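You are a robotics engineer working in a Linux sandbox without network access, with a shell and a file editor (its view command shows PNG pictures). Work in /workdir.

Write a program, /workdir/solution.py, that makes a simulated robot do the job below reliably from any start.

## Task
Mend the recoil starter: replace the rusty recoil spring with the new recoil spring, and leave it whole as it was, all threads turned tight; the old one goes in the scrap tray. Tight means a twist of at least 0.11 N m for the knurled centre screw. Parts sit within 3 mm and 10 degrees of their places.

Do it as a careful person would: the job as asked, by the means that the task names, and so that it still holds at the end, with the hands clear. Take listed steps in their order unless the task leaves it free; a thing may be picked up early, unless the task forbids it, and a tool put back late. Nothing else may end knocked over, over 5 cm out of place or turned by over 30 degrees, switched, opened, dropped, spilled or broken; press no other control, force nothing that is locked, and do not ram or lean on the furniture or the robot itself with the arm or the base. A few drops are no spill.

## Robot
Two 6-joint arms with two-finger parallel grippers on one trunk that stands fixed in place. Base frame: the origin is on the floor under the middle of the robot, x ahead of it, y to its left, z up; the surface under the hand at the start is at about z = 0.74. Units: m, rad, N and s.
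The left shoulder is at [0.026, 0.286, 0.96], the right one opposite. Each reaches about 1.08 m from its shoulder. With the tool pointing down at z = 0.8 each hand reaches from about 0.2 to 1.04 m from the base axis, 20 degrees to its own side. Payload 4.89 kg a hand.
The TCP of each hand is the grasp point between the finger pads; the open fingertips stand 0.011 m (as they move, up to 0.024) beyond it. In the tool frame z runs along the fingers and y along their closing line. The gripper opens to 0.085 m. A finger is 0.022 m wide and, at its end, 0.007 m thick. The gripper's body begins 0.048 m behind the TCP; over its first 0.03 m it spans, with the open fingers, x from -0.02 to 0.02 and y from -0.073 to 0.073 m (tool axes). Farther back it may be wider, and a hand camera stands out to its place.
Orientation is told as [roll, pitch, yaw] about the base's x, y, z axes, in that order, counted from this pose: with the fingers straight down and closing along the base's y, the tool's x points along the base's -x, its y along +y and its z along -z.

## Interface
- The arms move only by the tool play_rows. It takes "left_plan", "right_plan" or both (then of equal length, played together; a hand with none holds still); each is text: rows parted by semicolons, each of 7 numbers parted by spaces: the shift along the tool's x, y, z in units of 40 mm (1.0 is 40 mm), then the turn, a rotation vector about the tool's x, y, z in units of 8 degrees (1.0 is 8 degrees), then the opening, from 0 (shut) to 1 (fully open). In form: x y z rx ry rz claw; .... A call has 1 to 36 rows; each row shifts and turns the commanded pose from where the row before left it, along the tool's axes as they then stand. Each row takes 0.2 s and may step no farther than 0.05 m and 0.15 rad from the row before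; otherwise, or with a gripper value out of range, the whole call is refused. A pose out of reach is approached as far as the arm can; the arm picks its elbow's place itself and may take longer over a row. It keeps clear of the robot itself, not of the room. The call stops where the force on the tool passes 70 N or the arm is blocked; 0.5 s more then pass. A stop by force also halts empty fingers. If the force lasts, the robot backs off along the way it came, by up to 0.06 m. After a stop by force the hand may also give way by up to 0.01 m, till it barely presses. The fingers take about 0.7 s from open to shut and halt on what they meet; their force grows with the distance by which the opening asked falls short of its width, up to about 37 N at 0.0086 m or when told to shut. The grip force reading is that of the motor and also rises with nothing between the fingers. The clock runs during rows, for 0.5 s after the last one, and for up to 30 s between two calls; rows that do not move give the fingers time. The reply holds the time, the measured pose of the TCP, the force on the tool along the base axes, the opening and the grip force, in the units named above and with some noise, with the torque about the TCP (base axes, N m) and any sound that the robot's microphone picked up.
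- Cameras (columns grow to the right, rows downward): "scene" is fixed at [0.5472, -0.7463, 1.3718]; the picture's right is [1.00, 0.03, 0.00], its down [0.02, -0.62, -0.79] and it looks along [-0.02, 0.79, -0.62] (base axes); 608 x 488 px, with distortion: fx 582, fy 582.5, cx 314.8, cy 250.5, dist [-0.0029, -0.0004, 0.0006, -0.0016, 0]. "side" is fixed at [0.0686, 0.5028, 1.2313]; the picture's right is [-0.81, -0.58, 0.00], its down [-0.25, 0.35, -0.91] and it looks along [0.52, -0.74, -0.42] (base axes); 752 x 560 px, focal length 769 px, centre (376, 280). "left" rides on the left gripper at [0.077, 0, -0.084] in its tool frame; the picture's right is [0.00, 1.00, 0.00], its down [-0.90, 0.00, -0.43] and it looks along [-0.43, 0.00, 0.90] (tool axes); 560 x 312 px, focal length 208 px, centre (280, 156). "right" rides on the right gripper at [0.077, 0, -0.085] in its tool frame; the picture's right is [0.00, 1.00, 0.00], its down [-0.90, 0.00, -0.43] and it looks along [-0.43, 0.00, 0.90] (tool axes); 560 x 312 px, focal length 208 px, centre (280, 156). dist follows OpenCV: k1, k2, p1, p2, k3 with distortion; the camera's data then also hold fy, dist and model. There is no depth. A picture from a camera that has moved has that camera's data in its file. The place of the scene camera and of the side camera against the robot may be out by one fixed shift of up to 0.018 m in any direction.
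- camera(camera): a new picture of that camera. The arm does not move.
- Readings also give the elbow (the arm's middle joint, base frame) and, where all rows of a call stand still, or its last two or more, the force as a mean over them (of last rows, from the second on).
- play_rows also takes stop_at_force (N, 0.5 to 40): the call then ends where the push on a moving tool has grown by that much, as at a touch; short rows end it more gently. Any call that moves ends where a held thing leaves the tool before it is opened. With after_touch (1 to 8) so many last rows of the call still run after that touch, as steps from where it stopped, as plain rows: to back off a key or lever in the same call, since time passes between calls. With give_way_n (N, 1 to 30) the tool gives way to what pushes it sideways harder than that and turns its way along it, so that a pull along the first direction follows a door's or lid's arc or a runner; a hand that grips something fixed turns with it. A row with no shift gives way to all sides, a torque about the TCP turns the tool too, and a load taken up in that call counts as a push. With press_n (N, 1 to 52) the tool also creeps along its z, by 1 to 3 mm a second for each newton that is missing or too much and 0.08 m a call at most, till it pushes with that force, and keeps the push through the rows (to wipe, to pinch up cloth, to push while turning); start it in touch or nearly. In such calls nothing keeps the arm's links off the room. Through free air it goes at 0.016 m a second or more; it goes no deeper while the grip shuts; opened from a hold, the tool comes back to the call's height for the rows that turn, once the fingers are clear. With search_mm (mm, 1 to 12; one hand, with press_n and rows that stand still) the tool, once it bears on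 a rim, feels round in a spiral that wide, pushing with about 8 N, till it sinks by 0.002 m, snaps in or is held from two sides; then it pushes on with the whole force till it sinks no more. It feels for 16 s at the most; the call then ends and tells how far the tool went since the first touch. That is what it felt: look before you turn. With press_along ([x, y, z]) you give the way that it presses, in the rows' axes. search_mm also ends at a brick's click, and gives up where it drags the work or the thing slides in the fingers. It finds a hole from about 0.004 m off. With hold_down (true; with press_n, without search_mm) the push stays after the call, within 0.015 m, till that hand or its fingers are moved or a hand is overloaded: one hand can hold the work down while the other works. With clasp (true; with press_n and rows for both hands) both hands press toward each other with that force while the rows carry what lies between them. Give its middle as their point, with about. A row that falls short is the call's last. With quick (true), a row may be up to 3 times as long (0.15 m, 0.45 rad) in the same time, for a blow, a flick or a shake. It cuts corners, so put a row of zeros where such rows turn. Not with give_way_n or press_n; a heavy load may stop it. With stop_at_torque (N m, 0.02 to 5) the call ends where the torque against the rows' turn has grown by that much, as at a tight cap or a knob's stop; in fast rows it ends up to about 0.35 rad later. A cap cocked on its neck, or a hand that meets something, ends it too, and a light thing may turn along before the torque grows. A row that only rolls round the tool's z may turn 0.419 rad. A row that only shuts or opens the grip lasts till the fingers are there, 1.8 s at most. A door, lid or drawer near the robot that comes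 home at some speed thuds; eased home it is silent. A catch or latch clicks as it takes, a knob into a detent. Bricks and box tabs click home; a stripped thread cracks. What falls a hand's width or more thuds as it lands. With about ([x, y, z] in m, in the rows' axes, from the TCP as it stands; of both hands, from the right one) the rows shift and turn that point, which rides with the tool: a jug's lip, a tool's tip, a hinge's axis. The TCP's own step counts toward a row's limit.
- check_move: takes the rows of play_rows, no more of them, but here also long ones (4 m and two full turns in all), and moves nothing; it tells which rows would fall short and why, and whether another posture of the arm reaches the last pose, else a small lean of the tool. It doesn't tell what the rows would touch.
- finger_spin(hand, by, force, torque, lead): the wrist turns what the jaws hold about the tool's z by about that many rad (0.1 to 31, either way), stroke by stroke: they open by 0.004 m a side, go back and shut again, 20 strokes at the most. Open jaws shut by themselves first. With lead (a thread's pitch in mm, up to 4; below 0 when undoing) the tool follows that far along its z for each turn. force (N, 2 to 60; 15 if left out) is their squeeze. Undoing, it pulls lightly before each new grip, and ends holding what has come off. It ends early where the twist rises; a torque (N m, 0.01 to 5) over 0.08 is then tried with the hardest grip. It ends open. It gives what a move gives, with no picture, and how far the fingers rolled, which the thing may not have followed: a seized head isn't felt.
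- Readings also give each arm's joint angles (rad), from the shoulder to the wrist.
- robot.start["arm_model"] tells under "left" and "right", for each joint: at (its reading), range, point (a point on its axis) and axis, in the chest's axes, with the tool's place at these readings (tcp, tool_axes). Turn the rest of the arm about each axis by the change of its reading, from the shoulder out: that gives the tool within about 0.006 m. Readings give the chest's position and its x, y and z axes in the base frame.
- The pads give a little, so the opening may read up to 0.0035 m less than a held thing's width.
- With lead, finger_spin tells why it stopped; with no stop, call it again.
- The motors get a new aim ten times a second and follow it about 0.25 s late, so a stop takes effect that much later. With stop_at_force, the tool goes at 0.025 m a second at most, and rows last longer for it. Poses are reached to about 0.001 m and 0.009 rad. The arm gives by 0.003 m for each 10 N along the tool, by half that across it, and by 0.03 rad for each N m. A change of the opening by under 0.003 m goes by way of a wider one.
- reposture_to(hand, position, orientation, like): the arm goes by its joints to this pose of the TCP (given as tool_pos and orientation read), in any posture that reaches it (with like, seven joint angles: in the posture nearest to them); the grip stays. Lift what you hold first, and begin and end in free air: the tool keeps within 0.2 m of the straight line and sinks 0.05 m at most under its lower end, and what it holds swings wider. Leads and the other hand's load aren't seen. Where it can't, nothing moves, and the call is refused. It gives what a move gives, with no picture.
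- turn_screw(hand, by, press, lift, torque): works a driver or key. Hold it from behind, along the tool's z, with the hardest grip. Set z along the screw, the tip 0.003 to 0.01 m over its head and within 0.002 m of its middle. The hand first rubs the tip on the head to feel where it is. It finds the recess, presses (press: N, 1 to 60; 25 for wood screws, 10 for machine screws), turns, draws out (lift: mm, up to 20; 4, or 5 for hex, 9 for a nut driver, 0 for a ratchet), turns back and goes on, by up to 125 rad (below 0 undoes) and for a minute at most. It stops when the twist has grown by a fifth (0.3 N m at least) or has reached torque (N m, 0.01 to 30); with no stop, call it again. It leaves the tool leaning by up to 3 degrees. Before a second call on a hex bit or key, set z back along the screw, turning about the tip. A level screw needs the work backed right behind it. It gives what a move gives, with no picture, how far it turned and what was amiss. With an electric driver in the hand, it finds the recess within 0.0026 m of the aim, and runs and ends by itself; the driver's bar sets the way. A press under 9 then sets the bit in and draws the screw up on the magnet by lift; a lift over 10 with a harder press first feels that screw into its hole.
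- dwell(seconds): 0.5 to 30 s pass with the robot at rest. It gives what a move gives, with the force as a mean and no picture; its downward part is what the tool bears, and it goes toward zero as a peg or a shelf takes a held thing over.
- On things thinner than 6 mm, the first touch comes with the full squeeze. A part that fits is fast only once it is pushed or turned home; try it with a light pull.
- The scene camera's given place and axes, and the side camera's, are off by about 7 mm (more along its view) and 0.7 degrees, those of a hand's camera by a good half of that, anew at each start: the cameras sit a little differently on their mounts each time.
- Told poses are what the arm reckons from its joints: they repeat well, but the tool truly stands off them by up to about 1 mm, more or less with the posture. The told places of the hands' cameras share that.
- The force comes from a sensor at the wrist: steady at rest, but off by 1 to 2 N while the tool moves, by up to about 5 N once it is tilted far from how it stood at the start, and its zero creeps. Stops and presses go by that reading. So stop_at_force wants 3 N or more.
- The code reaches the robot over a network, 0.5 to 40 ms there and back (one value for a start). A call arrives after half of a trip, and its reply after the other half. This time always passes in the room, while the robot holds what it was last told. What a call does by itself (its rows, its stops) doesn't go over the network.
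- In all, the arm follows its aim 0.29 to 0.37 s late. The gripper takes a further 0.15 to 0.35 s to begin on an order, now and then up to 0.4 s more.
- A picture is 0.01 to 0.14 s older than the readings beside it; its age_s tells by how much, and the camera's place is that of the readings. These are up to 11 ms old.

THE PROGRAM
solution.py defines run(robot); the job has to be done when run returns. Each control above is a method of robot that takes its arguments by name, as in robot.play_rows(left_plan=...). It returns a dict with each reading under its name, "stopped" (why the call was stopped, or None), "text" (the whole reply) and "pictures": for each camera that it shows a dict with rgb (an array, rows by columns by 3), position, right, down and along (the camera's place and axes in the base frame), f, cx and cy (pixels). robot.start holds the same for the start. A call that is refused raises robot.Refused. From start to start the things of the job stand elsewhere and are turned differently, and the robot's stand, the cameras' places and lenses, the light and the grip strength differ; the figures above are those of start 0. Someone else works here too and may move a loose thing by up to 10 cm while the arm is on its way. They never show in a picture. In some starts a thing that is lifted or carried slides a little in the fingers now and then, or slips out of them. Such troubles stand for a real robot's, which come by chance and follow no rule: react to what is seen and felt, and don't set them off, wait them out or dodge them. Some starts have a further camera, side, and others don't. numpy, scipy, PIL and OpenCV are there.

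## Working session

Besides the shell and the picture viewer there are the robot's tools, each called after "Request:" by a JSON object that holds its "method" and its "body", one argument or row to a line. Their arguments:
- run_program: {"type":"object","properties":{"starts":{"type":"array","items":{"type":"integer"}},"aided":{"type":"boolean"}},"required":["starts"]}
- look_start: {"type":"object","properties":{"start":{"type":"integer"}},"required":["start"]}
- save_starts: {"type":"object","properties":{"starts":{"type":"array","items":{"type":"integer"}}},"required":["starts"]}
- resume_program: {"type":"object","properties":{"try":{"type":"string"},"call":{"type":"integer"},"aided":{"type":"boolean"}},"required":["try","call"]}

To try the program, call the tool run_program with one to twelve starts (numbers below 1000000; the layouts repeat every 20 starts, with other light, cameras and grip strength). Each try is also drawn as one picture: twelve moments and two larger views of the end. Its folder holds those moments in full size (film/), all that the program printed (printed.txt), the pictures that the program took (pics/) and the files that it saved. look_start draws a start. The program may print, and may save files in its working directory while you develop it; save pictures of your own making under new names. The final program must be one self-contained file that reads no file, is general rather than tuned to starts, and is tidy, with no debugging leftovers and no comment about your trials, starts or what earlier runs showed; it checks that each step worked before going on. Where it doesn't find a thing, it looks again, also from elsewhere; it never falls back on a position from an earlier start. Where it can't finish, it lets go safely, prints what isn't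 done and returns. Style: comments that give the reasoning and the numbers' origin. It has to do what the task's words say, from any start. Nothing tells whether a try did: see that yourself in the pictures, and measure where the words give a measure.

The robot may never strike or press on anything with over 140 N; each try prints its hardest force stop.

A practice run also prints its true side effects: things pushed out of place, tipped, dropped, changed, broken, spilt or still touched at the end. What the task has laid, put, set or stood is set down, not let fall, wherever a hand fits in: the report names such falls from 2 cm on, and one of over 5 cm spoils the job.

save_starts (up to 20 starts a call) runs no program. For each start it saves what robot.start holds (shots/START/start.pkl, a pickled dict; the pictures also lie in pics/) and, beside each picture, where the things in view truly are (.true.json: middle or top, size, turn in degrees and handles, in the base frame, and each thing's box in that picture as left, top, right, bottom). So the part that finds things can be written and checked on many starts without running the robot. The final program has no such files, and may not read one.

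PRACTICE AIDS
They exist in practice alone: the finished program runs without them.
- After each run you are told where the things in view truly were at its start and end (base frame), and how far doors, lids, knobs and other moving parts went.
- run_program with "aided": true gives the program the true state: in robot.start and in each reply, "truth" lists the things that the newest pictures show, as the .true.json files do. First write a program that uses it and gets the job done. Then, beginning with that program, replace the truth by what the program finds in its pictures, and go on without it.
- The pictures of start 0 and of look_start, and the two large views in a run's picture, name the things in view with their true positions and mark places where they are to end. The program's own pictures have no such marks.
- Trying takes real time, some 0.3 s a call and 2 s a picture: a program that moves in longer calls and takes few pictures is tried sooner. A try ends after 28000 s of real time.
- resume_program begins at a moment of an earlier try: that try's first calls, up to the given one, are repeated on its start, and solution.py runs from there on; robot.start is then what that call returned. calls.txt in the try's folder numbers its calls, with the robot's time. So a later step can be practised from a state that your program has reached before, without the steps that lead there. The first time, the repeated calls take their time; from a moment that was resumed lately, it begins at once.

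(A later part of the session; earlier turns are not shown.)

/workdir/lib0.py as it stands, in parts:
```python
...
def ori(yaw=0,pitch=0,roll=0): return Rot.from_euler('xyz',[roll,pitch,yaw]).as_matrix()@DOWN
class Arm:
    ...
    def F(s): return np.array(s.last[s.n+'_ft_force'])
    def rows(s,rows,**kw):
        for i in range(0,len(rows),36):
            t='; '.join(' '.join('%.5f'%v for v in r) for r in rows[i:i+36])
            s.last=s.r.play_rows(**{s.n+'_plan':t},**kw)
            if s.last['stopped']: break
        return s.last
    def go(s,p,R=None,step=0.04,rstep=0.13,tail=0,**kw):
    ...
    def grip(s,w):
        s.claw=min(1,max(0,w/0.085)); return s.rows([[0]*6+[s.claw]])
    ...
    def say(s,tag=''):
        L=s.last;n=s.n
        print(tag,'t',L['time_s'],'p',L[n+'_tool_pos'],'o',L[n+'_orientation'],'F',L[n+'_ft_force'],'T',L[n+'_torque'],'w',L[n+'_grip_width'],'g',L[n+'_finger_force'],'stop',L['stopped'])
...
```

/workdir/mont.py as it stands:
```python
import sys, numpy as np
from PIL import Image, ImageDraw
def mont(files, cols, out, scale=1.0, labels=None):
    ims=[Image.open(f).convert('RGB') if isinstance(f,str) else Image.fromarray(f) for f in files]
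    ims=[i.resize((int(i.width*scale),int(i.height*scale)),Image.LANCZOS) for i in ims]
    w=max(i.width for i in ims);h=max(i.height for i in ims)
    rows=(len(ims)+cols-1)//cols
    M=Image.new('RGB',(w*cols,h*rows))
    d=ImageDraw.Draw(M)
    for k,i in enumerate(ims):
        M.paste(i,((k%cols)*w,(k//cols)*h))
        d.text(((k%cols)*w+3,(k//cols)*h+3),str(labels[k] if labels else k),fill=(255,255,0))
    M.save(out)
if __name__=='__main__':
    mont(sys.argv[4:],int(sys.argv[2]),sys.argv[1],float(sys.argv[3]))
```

```bash
cd /workdir; for d in runs/013*; do echo == $d; grep -v "in hand" $d/log.txt | cut -c1-170; done
```

```text
== runs/013_start1
undo t 94.1 p [0.7102, 0.1199, 0.8507] o [-0.003, -0.005, 2.435] F [-0.3, 0.3, 0.0] T [-0.03, -0.03, 0.01] w 0.0356 g 0.1 stop None
undo t 159.2 p [0.7103, 0.1203, 0.8539] o [0.016, 0.003, 2.461] F [-0.1, -0.2, -0.2] T [0.03, -0.03, 0.01] w 0.0352 g 0.1 stop None
undo t 225.2 p [0.7102, 0.1201, 0.857] o [0.0, 0.016, 2.474] F [0.5, 0.4, 0.0] T [-0.06, 0.05, 0.0] w 0.0352 g 0.0 stop None
undo t 313.4 p [0.7099, 0.1203, 0.8598] o [-0.021, -0.009, 0.962] F [0.1, 0.0, 0.2] T [0.02, 0.0, 0.02] w 0.0356 g 0.0 stop None
  !! 350.6 finger_spin ['stopped: the twist at the wrist rose to the torque asked for']
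undo t 350.6 p [0.7104, 0.1202, 0.8609] o [-0.002, 0.002, -0.002] F [-0.1, -0.2, 0.1] T [0.04, -0.01, 0.01] w 0.0352 g 0.0 stop the twist at the wrist rose to the torque 
  !! 371.1 finger_spin ['stopped: the twist at the wrist rose to the torque asked for']
undo t 371.1 p [0.7103, 0.12, 0.8609] o [-0.003, 0.0, -1.58] F [0.4, 0.1, 0.2] T [0.0, 0.05, 0.01] w 0.0352 g 0.0 stop the twist at the wrist rose to the torque asked for
  !! 390.2 finger_spin ['stopped: the twist at the wrist rose to the torque asked for']
undo t 390.2 p [0.7101, 0.12, 0.8609] o [-0.001, -0.002, -1.569] F [0.1, 0.0, -0.1] T [0.01, 0.01, 0.01] w 0.0352 g 0.0 stop the twist at the wrist rose to the torque ask
  !! 409.0 finger_spin ['stopped: the twist at the wrist rose to the torque asked for']
undo t 409.0 p [0.7102, 0.1197, 0.861] o [-0.001, -0.003, -1.578] F [0.2, 0.0, -0.5] T [0.0, 0.01, 0.0] w 0.0352 g 0.1 stop the twist at the wrist rose to the torque aske
== runs/013_start2
undo t 92.3 p [0.5096, 0.0209, 0.8506] o [0.002, -0.01, 2.098] F [-0.1, -0.2, -0.1] T [0.03, -0.01, -0.03] w 0.0357 g 0.1 stop None
undo t 157.2 p [0.5092, 0.0214, 0.8535] o [-0.002, -0.003, 2.215] F [-0.4, 0.3, 0.0] T [-0.04, -0.06, -0.03] w 0.0357 g 0.0 stop None
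undo t 222.5 p [0.5093, 0.0203, 0.8556] o [-0.007, 0.01, 2.213] F [0.2, 0.3, 0.1] T [-0.04, 0.03, 0.0] w 0.0353 g 0.1 stop None
  !! 241.7 finger_spin ['stopped: it has come off its thread and is still held']
undo t 241.7 p [0.5101, 0.0208, 0.8606] o [0.001, 0.009, 2.206] F [-0.1, 0.3, -1.2] T [-0.04, -0.01, -0.03] w 0.0236 g 44.5 stop it has come off its thread and is still h
put knurled centre screw [ 0.501 -0.145  0.773] 1 wanted 0.763 [-0.4  0.3 -0.7]
put cam plate [0.49  0.32  0.746] 0 wanted 0.746 [ 0.1 -0.2 -0.2]
put rope reel [0.451 0.191 0.758] 0 wanted 0.758 [0.3 0.2 0.6]
put rusty recoil spring [ 0.47  -0.285  0.75 ] 0 wanted 0.75 [ 0.4 -0.1  1.1]
put new recoil spring [0.51  0.02  0.818] 0 wanted 0.761 [ 0.2  0.3 -1.3]
put rope reel [0.51  0.02  0.785] 0 wanted 0.785 [0.3 0.2 0.2]
put cam plate [0.51  0.02  0.815] 0 wanted 0.815 [0.8 0.7 0.9]
put knurled centre screw [0.51  0.02  0.829] 0 wanted 0.829 [0.3 0.4 0.8]
do up t 486.0 p [0.5093, 0.0209, 0.8508] o [0.014, -0.016, -3.14] F [0.3, 0.5, 0.1] T [-0.08, 0.05, 0.0] w 0.035 g 0.0 stop None
  !! 566.1 finger_spin ['stopped: the twist at the wrist rose to the torque asked for']
do up t 566.1 p [0.5095, 0.0205, 0.8484] o [0.006, 0.002, -2.037] F [0.4, 0.7, 0.3] T [-0.11, 0.06, 0.01] w 0.035 g 0.1 stop the twist at the wrist rose to the torque ask
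== runs/013_start3
undo t 95.2 p [0.5606, 0.1695, 0.8505] o [0.002, 0.007, 2.44] F [-0.9, -0.4, 0.0] T [0.08, -0.12, 0.02] w 0.0355 g 0.1 stop None
undo t 160.0 p [0.5597, 0.1701, 0.8535] o [-0.016, 0.007, 2.487] F [0.0, -0.3, 0.1] T [0.06, 0.0, 0.01] w 0.0352 g 0.0 stop None
undo t 228.3 p [0.5591, 0.1705, 0.8568] o [-0.008, 0.004, 2.487] F [-0.7, -0.7, 0.6] T [0.12, -0.11, 0.0] w 0.0352 g 0.0 stop None
  !! 248.0 finger_spin ['stopped: it has come off its thread and is still held']
undo t 248.0 p [0.5603, 0.1703, 0.862] o [0.0, -0.004, 2.492] F [0.1, -0.7, -0.8] T [0.1, 0.02, 0.0] w 0.0241 g 40.9 stop it has come off its thread and is still held
put knurled centre screw [0.551 0.005 0.763] 0 wanted 0.763 [-1.2 -0.3  0.4]
put cam plate [0.539 0.47  0.746] 0 wanted 0.746 [-0.3 -0.4  0. ]
put rope reel [0.5   0.341 0.758] 0 wanted 0.758 [ 0.7 -0.5 -0.1]
put rusty recoil spring [ 0.52  -0.135  0.75 ] 0 wanted 0.75 [ 1.  -0.6 -0.4]
put new recoil spring [0.559 0.171 0.761] 0 wanted 0.761 [ 0.7 -0.8  0. ]
put rope reel [0.56  0.17  0.785] 0 wanted 0.785 [-0.2 -0.7  0. ]
put cam plate [0.56  0.17  0.815] 0 wanted 0.815 [ 0.3 -0.5  1. ]
put knurled centre screw [0.56  0.17  0.829] 0 wanted 0.829 [ 0.2 -0.4  1.1]
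do up t 497.9 p [0.5594, 0.1707, 0.852] o [-0.016, -0.002, -2.782] F [0.4, 0.1, -1.0] T [-0.01, 0.04, 0.02] w 0.0352 g 0.0 stop None
do up t 568.0 p [0.5596, 0.1698, 0.8506] o [-0.014, -0.002, -2.787] F [0.1, -0.7, -1.5] T [0.14, 0.02, 0.02] w 0.0352 g 0.1 stop None
  !! 587.6 finger_spin ['stopped: the twist at the wrist rose to the torque asked for']
do up t 587.6 p [0.5597, 0.1702, 0.8505] o [-0.007, -0.009, 0.459] F [0.3, -0.1, -0.8] T [0.03, 0.04, 0.01] w 0.0355 g 0.2 stop the twist at the wrist rose to the torque 
== runs/013_start4
undo t 95.6 p [0.5103, 0.1197, 0.8514] o [-0.004, 0.01, 2.264] F [-0.6, -0.1, 0.3] T [0.01, -0.1, 0.0] w 0.0357 g 0.1 stop None
undo t 161.2 p [0.5097, 0.12, 0.854] o [-0.014, 0.005, 2.373] F [-0.7, 0.4, 0.3] T [-0.06, -0.09, 0.01] w 0.0357 g 0.1 stop None
  !! 225.5 finger_spin ['stopped: it has come off its thread and is still held']
undo t 225.5 p [0.5103, 0.1202, 0.8613] o [-0.012, 0.004, 2.368] F [-1.0, 0.2, -0.2] T [-0.04, -0.14, 0.01] w 0.0232 g 31.8 stop it has come off its thread and is still h
put knurled centre screw [ 0.501 -0.045  0.763] 1 wanted 0.763 [-0.6  0.2  1.2]
put cam plate [0.49  0.421 0.746] 0 wanted 0.746 [-0.8 -0.3  1.3]
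put rope reel [0.45  0.291 0.758] 0 wanted 0.758 [-0.3 -0.3  0.8]
put rusty recoil spring [ 0.471 -0.185  0.75 ] 0 wanted 0.75 [-0.4 -0.1  1. ]
put new recoil spring [0.511 0.12  0.826] 2 wanted 0.761 [-0.5  0.3 -0.6]
put rope reel [0.511 0.12  0.837] 0 wanted 0.785 [-0.9  0.4 -0.9]
put cam plate [0.51  0.12  0.826] 0 wanted 0.815 [-0.7 -0.3 -0.4]
put knurled centre screw [0.511 0.12  0.832] 0 wanted 0.829 [-0.8  0.3 -1. ]
do up t 470.6 p [0.5099, 0.1202, 0.8552] o [0.007, 0.014, -2.958] F [-0.7, 0.2, 0.5] T [-0.03, -0.11, 0.01] w 0.0352 g 0.1 stop None
do up t 542.1 p [0.5103, 0.1202, 0.8542] o [-0.007, 0.012, -2.955] F [-0.8, 0.0, 0.7] T [-0.03, -0.12, -0.01] w 0.0357 g 0.0 stop None
  !! 573.0 finger_spin ['stopped: the twist at the wrist rose to the torque asked for']
do up t 573.0 p [0.5105, 0.1202, 0.8541] o [-0.007, 0.007, -0.216] F [-0.6, 0.3, 0.4] T [-0.05, -0.1, 0.0] w 0.0361 g 0.1 stop the twist at the wrist rose to the torque a
```

```bash
cd /workdir; python3 - <<'E'
import pickle
h=pickle.load(open('runs/013_start1/hist.pkl','rb'))
for n,r in h:
    if n=='finger_spin':
        print(r['time_s'],r['left_tool_pos'],r.get('fingers rolled'),r.get('strokes'),[ (t['centre'],t['yaw'],t['tilt']) for t in r['truth'] if 'screw' in t['name']])
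E
for s in 2 4; do echo == $s; grep -E "in hand|put" runs/013_start$s/log.txt | sed 's/recoil //;s/knurled centre //;s/in hand//' | awk '{$1=$1};1' | cut -c1-75 | paste - - ; done
```

```text
94.1 [0.7102, 0.1199, 0.8507] -16.581 6 [([0.71, 0.12, 0.825], 140.0, 0)]
159.2 [0.7103, 0.1203, 0.8539] -12.217 5 [([0.71, 0.12, 0.827], 123.0, 0)]
225.2 [0.7102, 0.1201, 0.857] -12.217 5 [([0.71, 0.12, 0.829], 99.0, 0)]
313.4 [0.7099, 0.1203, 0.8598] -10.088 8 [([0.71, 0.12, 0.829], -71.0, 0)]
350.6 [0.7104, 0.1202, 0.8609] -4.677 4 [([0.71, 0.12, 0.829], 157.0, 0)]
371.1 [0.7103, 0.12, 0.8609] -0.977 2 [([0.71, 0.12, 0.829], 157.0, 0)]
390.2 [0.7101, 0.12, 0.8609] -0.96 2 [([0.71, 0.12, 0.829], 158.0, 0)]
409.0 [0.7102, 0.1197, 0.861] -0.977 2 [([0.71, 0.12, 0.829], 158.0, 0)]
== 2
241.7 screw [ 0.3 0.5 26.6] tilt 1 w 0.0236 g 44.5	243.2 screw [ 0.4 0.4 27.1] tilt 1 w 0.0236 g 44.5
250.2 screw [-0.9 -0.6 27.2] tilt 1 w 0.0236 g 45.3	252.0 screw [-0.5 -0. 27. ] tilt 1 w 0.0236 g 44.9
put screw [ 0.501 -0.145 0.773] 1 wanted 0.763 [-0.4 0.3 -0.7]	265.4 cam plate [ 0.1 -0.5 23.2] tilt 0 w 0.0258 g 44.8
266.9 cam plate [ 0.1 -0.7 22.9] tilt 0 w 0.0258 g 44.9	271.0 cam plate [-0.1 0.2 22.7] tilt 0 w 0.0258 g 44.9
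273.0 cam plate [-0.1 0.3 23.6] tilt 0 w 0.0258 g 45.3	put cam plate [0.49 0.32 0.746] 0 wanted 0.746 [ 0.1 -0.2 -0.2]
289.8 rope reel [-0.1 0.6 21.4] tilt 0 w 0.0559 g 44.2	292.3 rope reel [ 0.6 0.3 21.3] tilt 0 w 0.0559 g 44.1
295.2 rope reel [ 0.6 0.6 21.1] tilt 0 w 0.0559 g 44.5	297.2 rope reel [ 0.8 -0.1 22.1] tilt 0 w 0.0559 g 44.3
put rope reel [0.451 0.191 0.758] 0 wanted 0.758 [0.3 0.2 0.6]	314.0 rusty spring [ 0.1 0.2 18.9] tilt 0 w 0.0521 g 44.3
317.1 rusty spring [-0.1 -0.2 19.6] tilt 0 w 0.0521 g 44.3	321.4 rusty spring [ 0.9 -0.5 20. ] tilt 0 w 0.0517 g 43.7
323.5 rusty spring [ 0. -0.2 20. ] tilt 0 w 0.0517 g 43.4	put rusty spring [ 0.47 -0.285 0.75 ] 0 wanted 0.75 [ 0.4 -0.1 1.1]
338.3 new spring [-0.1 -0.5 20. ] tilt 0 w 0.0517 g 44.3	341.6 new spring [ 0.3 -0.6 20.2] tilt 0 w 0.0517 g 44.5
344.5 new spring [ 0.4 -1.1 20.3] tilt 0 w 0.0517 g 44.6	345.8 new spring [-0.4 -0.6 20.7] tilt 0 w 0.0517 g 44.6
put new spring [0.51 0.02 0.818] 0 wanted 0.761 [ 0.2 0.3 -1.3]	362.5 rope reel [ 0.4 0.4 21.3] tilt 0 w 0.0559 g 45.1
365.6 rope reel [-0.5 0.9 21. ] tilt 0 w 0.0559 g 44.1	368.7 rope reel [-0.4 0.7 21.2] tilt 0 w 0.0559 g 43.9
369.9 rope reel [-0.1 -0. 21.6] tilt 0 w 0.0559 g 44.5	put rope reel [0.51 0.02 0.785] 0 wanted 0.785 [0.3 0.2 0.2]
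388.3 cam plate [ 0.4 -0.1 23.4] tilt 0 w 0.0258 g 44.8	391.6 cam plate [ 0.6 -0.1 23.2] tilt 0 w 0.0258 g 45.0
395.9 cam plate [ 0.3 -0.1 23.8] tilt 0 w 0.0258 g 45.0	397.2 cam plate [ 1.1 -0.3 23.6] tilt 0 w 0.0258 g 44.8
put cam plate [0.51 0.02 0.815] 0 wanted 0.815 [0.8 0.7 0.9]	411.4 screw [ 0.6 0.1 25.4] tilt 1 w 0.0232 g 45.2
414.4 screw [-0.1 -0.2 24.8] tilt 1 w 0.0232 g 44.9	417.3 screw [ 0.4 -0.8 24.9] tilt 1 w 0.0232 g 45.1
418.6 screw [ 0.3 -0.4 25.3] tilt 1 w 0.0232 g 44.5	put screw [0.51 0.02 0.829] 0 wanted 0.829 [0.3 0.4 0.8]
== 4
225.5 screw [-0.2 0.7 26.3] tilt 1 w 0.0232 g 31.8	227.1 screw [-0.7 -0.3 27. ] tilt 1 w 0.0232 g 31.3
234.5 screw [-0.4 -0.4 27.1] tilt 1 w 0.0232 g 31.5	236.5 screw [-0.4 -0.3 26.8] tilt 1 w 0.0232 g 31.5
put screw [ 0.501 -0.045 0.763] 1 wanted 0.763 [-0.6 0.2 1.2]	250.9 cam plate [-0.3 0.2 22.7] tilt 0 w 0.026 g 31.4
252.6 cam plate [ 0.2 0.4 22.7] tilt 0 w 0.026 g 31.6	257.0 cam plate [-0.7 -0. 23. ] tilt 0 w 0.026 g 32.4
259.1 cam plate [-0.5 0.1 22.3] tilt 0 w 0.026 g 31.9	put cam plate [0.49 0.421 0.746] 0 wanted 0.746 [-0.8 -0.3 1.3]
275.4 rope reel [ 0.7 -0.5 21.6] tilt 0 w 0.0559 g 31.4	278.0 rope reel [ 0.4 -0.3 21.3] tilt 0 w 0.0559 g 31.6
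281.1 rope reel [ 0.4 0.2 21.7] tilt 0 w 0.0559 g 31.2	283.3 rope reel [ 1.3 0.1 22.1] tilt 0 w 0.0559 g 31.7
put rope reel [0.45 0.291 0.758] 0 wanted 0.758 [-0.3 -0.3 0.8]	300.4 rusty spring [ 0.4 -0.2 18.9] tilt 0 w 0.052 g 31.4
303.6 rusty spring [ 0.2 -0.2 19.2] tilt 0 w 0.052 g 31.5	307.9 rusty spring [ 0.1 0.1 19.1] tilt 0 w 0.052 g 31.4
310.1 rusty spring [ 0.1 0.2 19.1] tilt 0 w 0.052 g 31.1	put rusty spring [ 0.471 -0.185 0.75 ] 0 wanted 0.75 [-0.4 -0.1 1. ]
326.2 new spring [ 0.8 0.2 19.1] tilt 0 w 0.0504 g 31.7	329.5 new spring [ 1.3 0. 19.9] tilt 0 w 0.0504 g 31.4
332.1 new spring [ 1.5 0.2 19.9] tilt 0 w 0.0504 g 31.7	333.4 new spring [ 1.1 -0.2 19.8] tilt 0 w 0.0504 g 32.0
put new spring [0.511 0.12 0.826] 2 wanted 0.761 [-0.5 0.3 -0.6]	350.4 rope reel [ 0.1 0.1 21.6] tilt 0 w 0.0559 g 31.4
353.6 rope reel [-0. -0.2 21.6] tilt 0 w 0.0559 g 32.0	356.7 rope reel [-0.2 -0.3 21.5] tilt 0 w 0.0559 g 31.9
358.0 rope reel [ 0.1 0.3 21.9] tilt 0 w 0.0559 g 31.8	put rope reel [0.511 0.12 0.837] 0 wanted 0.785 [-0.9 0.4 -0.9]
374.1 cam plate [ 0.3 0.2 23.2] tilt 0 w 0.026 g 32.0	377.5 cam plate [-0. 0.1 22.7] tilt 0 w 0.026 g 31.7
381.8 cam plate [-0.6 -0. 23.1] tilt 0 w 0.026 g 32.0	383.2 cam plate [-0.1 0.3 22.8] tilt 0 w 0.026 g 31.5
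put cam plate [0.51 0.12 0.826] 0 wanted 0.815 [-0.7 -0.3 -0.4]	397.2 screw [ 0.7 -0. 23.6] tilt 1 w 0.0232 g 32.1
400.4 screw [ 1.5 -0. 23.7] tilt 1 w 0.0232 g 32.0	403.3 screw [ 1.7 -0.2 23.3] tilt 1 w 0.0232 g 32.3
404.6 screw [ 1.5 0.4 23.6] tilt 1 w 0.0232 g 31.9	put screw [0.511 0.12 0.832] 0 wanted 0.829 [-0.8 0.3 -1. ]
```

```bash
cd /workdir; grep -n finger runs/013_start1/calls.txt; cat lib0.py > solution.py; cat >> solution.py <<'E'
def sc(r): print('    ',[(t['centre'],t['yaw'],t['tilt']) for t in r['truth'] if 'screw' in t['name']],[l for l in r['text'].split('\n') if not l.startswith(('left','right','chest','time'))],r.get('left_mean force'))
def run(robot):
    L=Arm(robot,'left');L.claw=0.036/0.085
    L.go([0.71,0.12,0.853],ori(1.0));L.grip(0);L.say();sc(L.last)
    for k in range(3):
        L.go(L.p+[0,0,0.002],tail=3);L.say();sc(L.last)
        if L.F[2]<-4: break
    for k in range(6):
        L.rows([[0,0,0,0,0,-2.0,0]]+[[0]*7]*3);L.say();sc(L.last)
E
```

```text
18:18 94.1 s finger_spin
20:20 159.2 s finger_spin
22:22 225.2 s finger_spin
24:24 313.4 s finger_spin
26:26 350.6 s finger_spin
28:28 371.1 s finger_spin
30:30 390.2 s finger_spin
32:32 409.0 s finger_spin
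```

Request:
{"method": "resume_program", "body": {
  "try": "runs/013_start1",
  "call": 24,
  "aided": true
}}

```text
start 1: the program ran to its end; ended at 329 s after 11 calls; force stops 0; side effects: rs screw is still touched; picture: runs/014_start1/film.png
truly, at the start (base frame, m): new recoil spring middle [0.64, -0.095, 0.747], turned -176.0 degrees; rope reel middle [0.71, 0.12, 0.785], turned -90.0 degrees; yellow starter pawl middle [0.71, 0.102, 0.8], turned -90.0 degrees; yellow starter pawl middle [0.71, 0.138, 0.8], turned 90.0 degrees; cam plate middle [0.71, 0.12, 0.815], turned -90.0 degrees; knurled centre screw middle [0.71, 0.12, 0.823], turned -90.0 degrees; scrap tray top [0.506, -0.076, 0.744], turned -88.0 degrees; scrap tray middle [0.506, -0.076, 0.754], turned 92.0 degrees; bronze pivot bush middle [0.74, -0.52, 0.757], turned -90.0 degrees; rubber damper middle [0.798, -0.52, 0.756], turned -90.0 degrees; bronze pivot bush middle [0.74, -0.57, 0.757], turned -90.0 degrees; blue retaining cap middle [0.856, -0.52, 0.754], turned -90.0 degrees
truly, at the end (base frame, m): new recoil spring middle [0.64, -0.095, 0.747], turned -176.0 degrees; rope reel middle [0.71, 0.12, 0.785], turned -90.0 degrees; yellow starter pawl middle [0.71, 0.102, 0.8], turned -90.0 degrees; yellow starter pawl middle [0.71, 0.138, 0.8], turned 90.0 degrees; cam plate middle [0.71, 0.12, 0.815], turned -90.0 degrees; knurled centre screw middle [0.71, 0.12, 0.834], turned 25.0 degrees; scrap tray top [0.506, -0.076, 0.744], turned -88.0 degrees; starter leaflet middle [0.935, 0.215, 0.873], turned -77.0 degrees; scrap tray middle [0.506, -0.076, 0.754], turned 92.0 degrees
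 t 315.8 p [0.7103, 0.12, 0.854] o [0.004, -0.002, 0.999] F [0.8, 0.5, 0.2] T [-0.06, 0.1, 0.02] w 0.0237 g 39.7 stop None
     [([0.71, 0.12, 0.829], -71.0, 0)] [] [0.21, 0.22, 0.24]
 t 317.3 p [0.7101, 0.1203, 0.8551] o [0.004, -0.002, 0.999] F [0.2, 0.3, -0.7] T [-0.04, 0.03, 0.01] w 0.0237 g 39.8 stop None
     [([0.71, 0.12, 0.83], -71.0, 0)] [] [0.31, 0.42, -0.79]
 t 318.8 p [0.71, 0.1202, 0.857] o [0.004, -0.002, 0.999] F [0.4, 0.3, -0.6] T [-0.05, 0.06, 0.01] w 0.0237 g 39.5 stop None
     [([0.71, 0.12, 0.832], -71.0, 0)] [] [0.3, 0.03, -0.68]
 t 320.2 p [0.71, 0.1203, 0.8591] o [0.004, -0.002, 0.999] F [0.2, 0.3, -0.3] T [-0.03, 0.03, 0.0] w 0.0237 g 39.9 stop None
     [([0.71, 0.12, 0.834], -71.0, 0)] [] [0.49, -0.01, -0.42]
 t 321.7 p [0.71, 0.1203, 0.8589] o [0.004, -0.002, 1.279] F [0.9, 0.2, -0.6] T [-0.02, 0.12, -0.01] w 0.0237 g 39.9 stop None
     [([0.71, 0.12, 0.834], -55.0, 0)] [] [0.56, -0.09, -0.72]
 t 323.2 p [0.71, 0.1203, 0.8587] o [0.003, -0.002, 1.555] F [-0.1, -0.2, -0.6] T [0.05, -0.02, 0.01] w 0.0237 g 40.6 stop None
     [([0.71, 0.12, 0.834], -39.0, 0)] [] [0.41, -0.11, -0.44]
 t 324.7 p [0.71, 0.1203, 0.8589] o [0.003, -0.002, 1.836] F [0.3, 0.2, -0.6] T [-0.02, 0.04, 0.0] w 0.0237 g 39.3 stop None
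     [([0.71, 0.12, 0.834], -23.0, 0)] [] [0.45, 0.12, -0.66]
 t 326.2 p [0.71, 0.1203, 0.8586] o [0.003, -0.002, 2.12] F [0.6, -0.1, -0.7] T [0.01, 0.08, 0.0] w 0.0237 g 40.1 stop None
     [([0.71, 0.12, 0.834], -7.0, 0)] [] [0.6, 0.17, -0.73]
 t 327.6 p [0.71, 0.1203, 0.8592] o [0.004, -0.002, 2.396] F [0.2, 0.1, -0.7] T [0.01, 0.04, -0.01] w 0.0237 g 39.8 stop None
     [([0.71, 0.12, 0.834], 9.0, 0)] [] [0.34, -0.04, -0.53]
 t 329.1 p [0.71, 0.1203, 0.859] o [0.004, -0.002, 2.677] F [0.3, 0.2, -0.4] T [-0.02, 0.04, 0.01] w 0.0237 g 39.7 stop None
     [([0.71, 0.12, 0.834], 25.0, 0)] [] [0.35, 0.02, -0.61]
```

```bash
cd /workdir; cat > v0.py <<'E'
import pickle,math,numpy as np,cv2
from scipy.spatial.transform import Rotation as Rot
from scipy.optimize import least_squares
from scipy.ndimage import map_coordinates
np.set_printoptions(precision=2,suppress=True,linewidth=200)
def load(run,n): return pickle.load(open(f'runs/{run}/{n}.pkl','rb'))
def proj(P,X,m):
    M=np.array([P['right'],P['down'],P['along']])
    q=(X-P['position'])@M.T-m[3:6]
    q=q@Rot.from_rotvec(m[:3]).as_matrix()
    return q[:,:2]/q[:,2:]*P['f']+[P['cx']-0.5,P['cy']-0.5]
def edges(img,uv,nrm,reach):
    s=np.arange(-reach-1,reach+1.01,0.25)
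    pts=uv[:,None]+nrm[:,None]*s[None,:,None]
    pr=np.stack([map_coordinates(img[...,c],[pts[...,1],pts[...,0]],order=1,mode='nearest') for c in range(3)],-1)
    g=np.linalg.norm(pr[:,6:]-pr[:,:-6],axis=-1);ss=s[3:-3]
    k=g.argmax(1);ok=(k>0)&(k<g.shape[1]-1);i=np.arange(len(k))
    w=np.clip(g-0.7*g[i,k][:,None],0,None)*(np.abs(ss[None]-ss[k][:,None])<1.6)
    off=(w*ss).sum(1)/np.maximum(w.sum(1),1e-9)
    ok&=(uv[:,0]>3)&(uv[:,0]<556)&(uv[:,1]>3)&(uv[:,1]<308)&(g[i,k]>12)
    return off,ok
def circle(c,r,z,a0=0,a1=2*np.pi,n=60):
    a=np.linspace(a0,a1,n,endpoint=False);d=np.c_[np.cos(a),np.sin(a),0*a]
    return np.r_[c[:2],z]+r*d,d
def square(c,yaw,hx,hy,z):
    t=np.linspace(-.93,.93,25);o=np.ones_like(t)
    p=np.r_[np.c_[hx*o,hy*t],np.c_[-hx*o,hy*t],np.c_[hx*t,hy*o],np.c_[hx*t,-hy*o]]
    d=np.repeat([[1,0],[-1,0],[0,1],[0,-1]],25,0)
    R=Rot.from_rotvec([0,0,yaw]).as_matrix()
    return np.c_[p,0*p[:,0]]@R.T+np.r_[c[:2],z],np.c_[d,0*d[:,0]]@R.T
def normals(P,X,D,m):
    T=np.cross([0,0,1],D);u=proj(P,X,m);t=proj(P,X+T*1e-4,m)-u;t/=np.linalg.norm(t,axis=1)[:,None]
    return u,np.c_[t[:,1],-t[:,0]]
E
cat > geo.py <<'E'
from v0 import *
from mont import mont
runs={'013_start1':(0.71,0.12),'013_start2':(0.51,0.02),'013_start3':(0.56,0.17),'013_start4':(0.51,0.12)}
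names=['hx','hy','pz','rimo','rimz','reel','reelz','cam','camz','scr']
g0=np.array([0.08,0.08,0.748,0.061,0.784,0.052,0.783,0.027,0.812,0.012])
def model(P,c,yaw,dz,g):
    b=math.atan2(c[1]-P['position'][1],c[0]-P['position'][0])
    parts=[square(c,yaw,g[0],g[1],g[2]+dz),circle(c,g[3],g[4]+dz,b-1.9,b+1.9),circle(c,g[5],g[6]+dz),circle(c,g[7],g[8]+dz,n=40),circle(c,g[9],0.836+dz,b-1.4,b+1.4,12)]
    return np.vstack([p[0] for p in parts]),np.vstack([p[1] for p in parts])
out=[]
for run,c0 in runs.items():
    V=[load(run,'cal%d'%i)['pic'] for i in range(5)]
    for P,d in zip(V,[load(run,'cal%d'%i) for i in range(5)]):
        pass#print((d['R'].T@(P['position']-d['p']))*1000)
    I=[cv2.GaussianBlur(P['rgb'].astype(np.float32),(0,0),0.6) for P in V]
    x=np.r_[np.zeros(6),c0,0,g0]
    for reach in [14,10,7,5,3,2,2]:
        obs=[]
        for P,im in zip(V,I):
            X,D=model(P,x[6:8],x[8],0,x[9:]);u,n=normals(P,X,D,x[:6]);o,ok=edges(im,u,n,reach)
            if reach>5: ok[100:220]=False
            obs.append((u+n*o[:,None],n,ok))
        def res(x):
            r=[(((proj(P,model(P,x[6:8],x[8],0,x[9:])[0],x[:6])-e)*n).sum(1))[ok] for P,(e,n,ok) in zip(V,obs)]
            return np.r_[np.concatenate(r),x[:3]/0.02,x[3:6]/0.01,(x[9:]-g0)/(0.01 if reach<8 else 0.0005)]
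        x=least_squares(res,x,loss='cauchy',f_scale=max(0.3,reach/5),x_scale=1e-3).x
    r=res(x);print(run,'rot',np.degrees(x[:3]),'t',x[3:6]*1e3,'c',(x[6:8]-c0)*1e3,'yaw',np.degrees(x[8]).round(2),'med',np.median(abs(r)).round(2));print('   ',dict(zip(names,(x[9:]*1e3).round(1).tolist())))
    for P in V[1:4]:
        im=cv2.resize(P['rgb'],None,fx=3,fy=3,interpolation=cv2.INTER_CUBIC)
        for u in proj(P,model(P,x[6:8],x[8],0,x[9:])[0],x[:6]): cv2.circle(im,tuple(np.round((u+.5)*3-.5).astype(int)),1,(255,0,255),-1)
        out.append(im[80:730,500:1180])
mont(out[:6],3,'m.png',0.9)
E
python3 geo.py
```

```text
013_start1 rot [-0.89 -0.99  2.11] t [  2.3   -3.53 -18.55] c [-0.59 -0.88] yaw -1.96 med 0.36
    {'hx': 87.0, 'hy': 86.4, 'pz': 744.7, 'rimo': 55.4, 'rimz': 781.9, 'reel': 55.8, 'reelz': 781.1, 'cam': 28.9, 'camz': 815.3, 'scr': 24.1}
013_start2 rot [ 0.59  5.58 -0.37] t [-18.9    5.79  -1.76] c [-0.39 -0.6 ] yaw 2.9 med 0.54
    {'hx': 92.2, 'hy': 91.9, 'pz': 701.5, 'rimo': 60.1, 'rimz': 777.3, 'reel': 55.4, 'reelz': 771.8, 'cam': 29.2, 'camz': 810.3, 'scr': 16.1}
013_start3 rot [-0.45 -5.18 14.71] t [ 17.44  12.2  -44.86] c [-0.37 -0.06] yaw -15.69 med 0.62
    {'hx': 92.0, 'hy': 92.0, 'pz': 720.7, 'rimo': 62.0, 'rimz': 798.2, 'reel': 53.0, 'reelz': 774.8, 'cam': 31.3, 'camz': 852.3, 'scr': 43.7}
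013_start4 rot [ 0.46 -4.74 -2.92] t [ 20.35   1.6  -23.27] c [-0.75  1.09] yaw 0.18 med 0.54
    {'hx': 97.6, 'hy': 97.3, 'pz': 691.3, 'rimo': 55.9, 'rimz': 777.6, 'reel': 44.1, 'reelz': 799.4, 'cam': 31.6, 'camz': 813.2, 'scr': 20.8}
```

View /workdir/m.png

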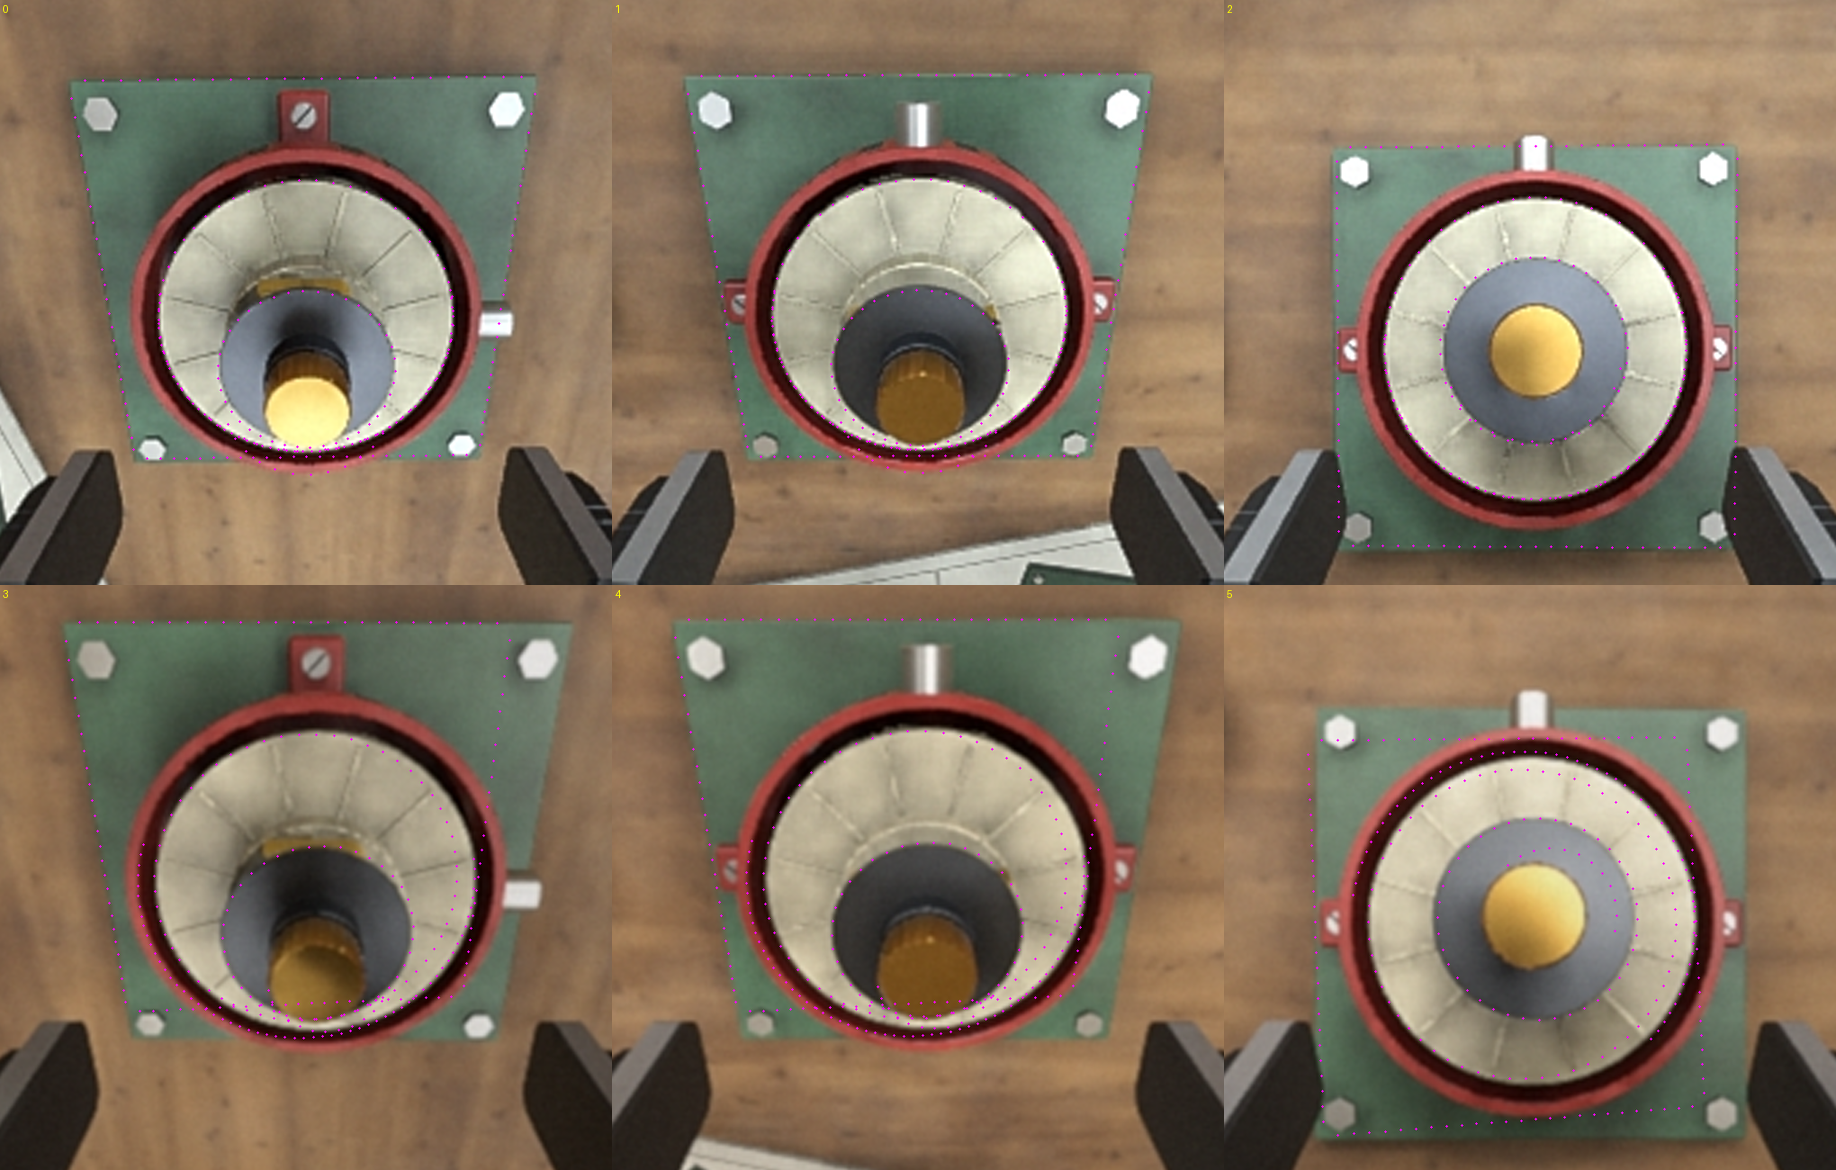

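```bash
cd /workdir; cat >> v0.py <<'E'
def edges(img,uv,nrm,W,reach):
    s=np.arange(-reach-1,reach+1.01,0.25)
    pts=uv[:,None]+nrm[:,None]*s[None,:,None]
    pr=np.stack([map_coordinates(img[...,c],[pts[...,1],pts[...,0]],order=1,mode='nearest') for c in range(3)],-1)
    pr=(pr*W[:,None]).sum(-1)
    g=pr[:,:-6]-pr[:,6:];ss=s[3:-3]
    k=g.argmax(1);ok=(k>0)&(k<g.shape[1]-1);i=np.arange(len(k))
    w=np.clip(g-0.7*g[i,k][:,None],0,None)*(np.abs(ss[None]-ss[k][:,None])<1.6)
    off=(w*ss).sum(1)/np.maximum(w.sum(1),1e-9)
    ok&=(uv[:,0]>3)&(uv[:,0]<556)&(uv[:,1]>3)&(uv[:,1]<308)&(g[i,k]>8)
    return off,ok
def normals(P,X,D,m):
    T=np.cross([0,0,1],D);u=proj(P,X,m);t=proj(P,X+T*1e-4,m)-u;t/=np.linalg.norm(t,axis=1)[:,None]
    n=np.c_[t[:,1],-t[:,0]];n*=np.sign(((proj(P,X+D*1e-4,m)-u)*n).sum(1))[:,None]
    return u,n
E
python3 - <<'E'
s=open('geo.py').read()
s=s.replace("g0=np.array([0.08,0.08,","g0=np.array([0.082,0.082,")
s=s.replace("o,ok=edges(im,u,n,reach)\n            if reach>5: ok[100:220]=False","o,ok=edges(im,u,n,W,reach)\n            if reach>5: ok[260:]=False")
s=s.replace("out=[]","out=[]\nW=np.repeat([[-1,1,0],[1,-1,0],[0,1,0],[-2,0,1],[1,0,-1.]],[100,60,60,40,12],0)")
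s=s.replace("(0.01 if reach<8 else 0.0005)","(0.01 if reach<6 else 0.0001)").replace("x[:3]/0.02,x[3:6]/0.01","x[:3]/0.01,x[3:6]/0.005").replace("[14,10,7,5,3,2,2]","[14,10,7,5,4,3,2,2,2]")
open('geo.py','w').write(s)
E
python3 geo.py
```

```text
013_start1 rot [-0.34 -0.2   0.38] t [-0.45 -1.68 -5.72] c [-0.63 -0.71] yaw 0.06 med 0.12
    {'hx': 82.0, 'hy': 82.0, 'pz': 747.8, 'rimo': 62.0, 'rimz': 782.3, 'reel': 52.4, 'reelz': 781.0, 'cam': 27.2, 'camz': 810.8, 'scr': 11.3}
013_start2 rot [-0.33  0.11 -0.83] t [-1.51  3.13  9.08] c [-0.24 -0.46] yaw 0.71 med 0.12
    {'hx': 82.2, 'hy': 82.2, 'pz': 747.1, 'rimo': 62.2, 'rimz': 781.6, 'reel': 52.7, 'reelz': 780.4, 'cam': 27.1, 'camz': 810.4, 'scr': 11.0}
013_start3 rot [-0.38  0.12 -0.26] t [-1.2  -4.65  6.65] c [ 0.26 -0.63] yaw 0.12 med 0.11
    {'hx': 82.1, 'hy': 82.1, 'pz': 747.5, 'rimo': 62.1, 'rimz': 782.0, 'reel': 52.5, 'reelz': 780.7, 'cam': 27.2, 'camz': 810.5, 'scr': 11.3}
013_start4 rot [-0.03  0.04 -0.  ] t [3.7  1.37 1.45] c [-0.79  0.59] yaw -0.0 med 0.36
    {'hx': 82.2, 'hy': 82.1, 'pz': 748.0, 'rimo': 61.7, 'rimz': 784.0, 'reel': 52.2, 'reelz': 782.9, 'cam': 27.1, 'camz': 812.2, 'scr': 12.0}
```

```bash
cd /workdir; awk '$2>331 && $2<339' runs/013_start4/calls.txt; cat lib0.py > solution.py; cat >> solution.py <<'E'
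def sc(L,tag):
    r=L.last
    print(tag,'p',((L.p-[0.51,0.12,0])*1000).round(1),'F',r.get('left_mean force'),'T',r['left_torque'],'w',L.w,[(((np.array(t['centre'])-L.p)*1000).round(0).tolist(),t['tilt']) for t in r['truth'] if 'new' in t['name']],(r['stopped'] or '')[:14])
def run(robot):
    import sys;sys.stdout=open('log.txt','w',buffering=1)
    L=Arm(robot,'left');L.claw=0
    c=np.array([0.5092-0.0003,0.1206])
    for off in [(0,0),(1,0),(0,1),(-1,0),(0,-1),(0,2),(2,0),(-2,0),(0,-3)]:
        q=c+np.array(off)/1000
        L.go([*q,0.852],ori(0),tail=2);L.go([*q,0.852],ori(0),tail=3);sc(L,str(off))
        L.go([*L.p[:2],0.80],step=0.003,stop_at_force=5);sc(L,'   stop')
        if L.last['stopped']:
            L.rows([[0,0,0.05,0,0,0,0]]+[[0]*7]*3);sc(L,'   +2mm')
            L.rows([[0,0,0.04,0,0,0,0]]+[[0]*7]*3);sc(L,'   +3.6')
        else:
            L.rows([[0]*7]*3);sc(L,'   in')
        L.go([*L.p[:2],0.852],step=0.008)
E
```

```text
107 332.1 s play_rows
108 332.1 s camera
109 333.4 s play_rows
110 333.5 s camera
111 335.0 s play_rows
112 335.0 s camera
113 336.4 s play_rows
114 337.9 s play_rows
115 337.9 s camera
116 338.8 s play_rows
```

Request:
{"method": "resume_program", "body": {
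  "try": "runs/013_start4",
  "call": 110,
  "aided": true
}}

```text
start 4: the program ran to its end; ended at 410 s after 53 calls; force stops 0; side effects: rs spring is still touched; picture: runs/015_start4/film.png
truly, at the start (base frame, m): new recoil spring middle [0.375, 0.118, 0.747], turned 137.0 degrees; rope reel middle [0.51, 0.12, 0.785], turned -90.0 degrees; yellow starter pawl middle [0.51, 0.102, 0.8], turned -90.0 degrees; yellow starter pawl middle [0.51, 0.139, 0.8], turned 90.0 degrees; friction coil middle [0.51, 0.12, 0.801], turned -90.0 degrees; cam plate middle [0.51, 0.12, 0.815], turned -90.0 degrees; knurled centre screw middle [0.51, 0.12, 0.823], turned -90.0 degrees; scrap tray top [0.47, -0.185, 0.744], turned 90.0 degrees; scrap tray middle [0.47, -0.185, 0.754], turned -90.0 degrees; starter leaflet middle [0.784, 0.072, 0.873], turned -99.0 degrees; starter grips carton middle [0.95, 0.45, 0.78], turned -83.0 degrees
truly, at the end (base frame, m): new recoil spring middle [0.508, 0.118, 0.829], turned 136.0 degrees; rope reel middle [0.45, 0.291, 0.758], turned -90.0 degrees; yellow starter pawl middle [0.45, 0.272, 0.773], turned -90.0 degrees; yellow starter pawl middle [0.45, 0.309, 0.773], turned 90.0 degrees; friction coil middle [0.45, 0.291, 0.774], turned -90.0 degrees; cam plate middle [0.49, 0.421, 0.746], turned -90.0 degrees; knurled centre screw middle [0.501, -0.045, 0.763], turned -45.0 degrees; rusty recoil spring middle [0.471, -0.185, 0.75], turned -90.0 degrees; scrap tray top [0.47, -0.185, 0.744], turned 90.0 degrees; starter leaflet middle [0.784, 0.072, 0.873], turned -99.0 degrees; scrap tray middle [0.47, -0.185, 0.754], turned -90.0 degrees; bronze pivot bush middle [0.54, -0.57, 0.757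], turned -90.0 degrees; bronze pivot bush middle [0.54, -0.52, 0.757], turned -90.0 degrees; rubber damper middle [0.598, -0.57, 0.756], turned -90.0 degrees; rubber damper middle [0.598, -0.52, 0.756], turned -90.0 degrees; needle bearing middle [0.656, -0.67, 0.773], turned -90.0 degrees
```

```bash
cd /workdir; cat runs/015*/log.txt | tr -s ' ' | sed 's/\.0,/,/g;s/\.0\]/]/g'
```

```text
(0, 0) p [ -1.3 1.4 852. ] F [-0.61, -0.05, -0.59] T [-0.02, -0.1, 0.02] w 0.0504 [([-2, -0, -20], 0)] 
 stop p [-5.000e-01 1.200e+00 8.464e+02] F None T [-0.02, -0.08, 0.03] w 0.0504 [([-1, -0, -19], 3)] stopped in row
 +2mm p [-1.000e-01 1.000e+00 8.459e+02] F [0.48, -0.68, 3.65] T [-0.07, -0.15, 0.03] w 0.0504 [([-1, 0, -20], 3)] 
 +3.6 p [-1.000e-01 1.200e+00 8.459e+02] F [0.57, -1.2, 7.19] T [-0.08, -0.13, 0.02] w 0.0504 [([-1, -0, -20], 3)] 
(1, 0) p [-7.000e-01 7.000e-01 8.519e+02] F [-0.7, -0.05, -0.46] T [0.01, -0.14, 0] w 0.0504 [([-1, 0, -20], 3)] 
 stop p [-1.00e-01 8.00e-01 8.46e+02] F None T [-0.01, -0.1, -0.01] w 0.0504 [([-1, 0, -20], 3)] stopped in row
 +2mm p [0.000e+00 7.000e-01 8.444e+02] F [0.18, 0.04, -0.37] T [-0.01, -0.13, 0.01] w 0.0504 [([-1, 0, -19], 3)] 
 +3.6 p [3.000e-01 8.000e-01 8.427e+02] F [2.37, -1.36, 0.94] T [-0.08, -0.14, 0.02] w 0.0504 [([-1, 0, -20], 3)] 
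(0, 1) p [-6.00e-01 1.20e+00 8.52e+02] F [-0.51, -0.06, -0.78] T [0.01, -0.07, 0] w 0.0504 [([-1, -0, -20], 3)] 
 stop p [1.000e-01 8.000e-01 8.449e+02] F None T [-0.04, -0.13, 0.02] w 0.0504 [([-1, 0, -20], 3)] stopped in row
 +2mm p [3.000e-01 8.000e-01 8.442e+02] F [1.67, -2.11, 0.99] T [-0.06, -0.17, 0.01] w 0.0504 [([-1, 0, -19], 3)] 
 +3.6 p [4.000e-01 8.000e-01 8.424e+02] F [1.99, -1.99, 1.12] T [0, -0.14, 0.01] w 0.0504 [([-1, 0, -19], 3)] 
(-1, 0) p [-1.400e+00 7.000e-01 8.524e+02] F [-0.78, 0.34, -0.51] T [-0.06, -0.13, 0] w 0.0504 [([-2, 0, -19], 3)] 
 stop p [-9.000e-01 5.000e-01 8.465e+02] F None T [-0.04, -0.11, 0] w 0.0504 [([-1, 1, -20], 3)] stopped in row
 +2mm p [-9.000e-01 7.000e-01 8.464e+02] F [1.91, -0.66, 3.98] T [-0.05, -0.17, 0.01] w 0.0504 [([-1, 0, -19], 3)] 
 +3.6 p [-3.000e-01 5.000e-01 8.458e+02] F [2.71, 0.52, 6.38] T [-0.03, -0.17, 0] w 0.0504 [([-1, 1, -20], 3)] 
(0, -1) p [ -0.9 0. 852.1] F [-0.7, 0.23, -0.51] T [-0.07, -0.09, 0] w 0.0504 [([-1, 0, -20], 3)] 
 stop p [-2.000e-01 1.000e-01 8.458e+02] F None T [0.05, -0.15, -0.01] w 0.0504 [([-1, -0, -20], 3)] stopped in row
 +2mm p [-2.000e-01 -2.000e-01 8.457e+02] F [1.24, 1.6, 4.14] T [0.07, -0.12, -0.01] w 0.0504 [([-1, 0, -20], 3)] 
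 +3.6 p [-2.000e-01 -1.000e-01 8.438e+02] F [3.03, 1.12, 5.87] T [-0.01, -0.37, 0] w 0.0504 [([-1, 0, -20], 4)] 
(0, 2) p [ -1.7 2.5 852.1] F [-0.46, 0.03, -0.68] T [0.03, -0.11, -0.01] w 0.0504 [([-1, -1, -20], 3)] 
 stop p [ -1.4 2.2 847.1] F None T [0, -0.13, -0.01] w 0.0504 [([-1, -0, -20], 3)] stopped in row
 +2mm p [ -1.3 2.1 846.8] F [0.94, -1.59, 1.79] T [-0.08, -0.19, 0.01] w 0.0504 [([-1, -0, -20], 4)] 
 +3.6 p [ -1. 1.9 846.4] F [0.82, -1.86, 5.96] T [-0.14, -0.21, -0.01] w 0.0504 [([-1, 0, -19], 4)] 
(2, 0) p [3.00e-01 4.00e-01 8.52e+02] F [-0.73, 0.04, -0.76] T [-0.01, -0.08, 0.01] w 0.0504 [([-1, 1, -20], 3)] 
 stop p [9.00e-01 5.00e-01 8.01e+02] F None T [-0.09, -0.23, 0.01] w 0.0504 [([-1, 1, -20], 3)] 
 in p [9.000e-01 5.000e-01 8.007e+02] F [2.17, -2.24, 1.58] T [-0.08, -0.19, 0.01] w 0.0504 [([-1, 1, -20], 3)] 
(-2, 0) p [-4.200e+00 3.000e-01 8.518e+02] F [-0.35, -0.1, -0.76] T [0.02, -0.02, -0.01] w 0.0504 [([-1, -0, -20], 3)] 
 stop p [-3.900e+00 2.000e-01 8.474e+02] F None T [-0.01, -0.1, 0] w 0.0504 [([-1, -0, -19], 3)] stopped in row
 +2mm p [-3.900e+00 2.000e-01 8.474e+02] F [-1.56, 0.56, 5.14] T [0.01, -0.06, 0.02] w 0.0504 [([-1, -0, -19], 3)] 
 +3.6 p [-3.800e+00 1.000e-01 8.473e+02] F [-2.35, 0.87, 7.91] T [-0.01, -0.12, 0.01] w 0.0504 [([-1, -0, -19], 4)] 
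(0, -3) p [ -0.9 -1.9 852. ] F [-0.59, 0.22, -0.42] T [-0.02, -0.12, 0] w 0.0504 [([-1, -0, -20], 3)] 
 stop p [-6.000e-01 -1.400e+00 8.467e+02] F None T [-0.05, -0.07, -0.01] w 0.0504 [([-1, 0, -20], 3)] stopped in row
 +2mm p [-7.000e-01 -1.600e+00 8.468e+02] F [0.81, 3.04, 3.02] T [0.04, -0.07, 0] w 0.0504 [([-1, 1, -20], 3)] 
 +3.6 p [-7.000e-01 -1.600e+00 8.467e+02] F [-0.23, 3.71, 7.67] T [0.1, -0.1, 0.01] w 0.0504 [([-1, 1, -20], 3)] 
```

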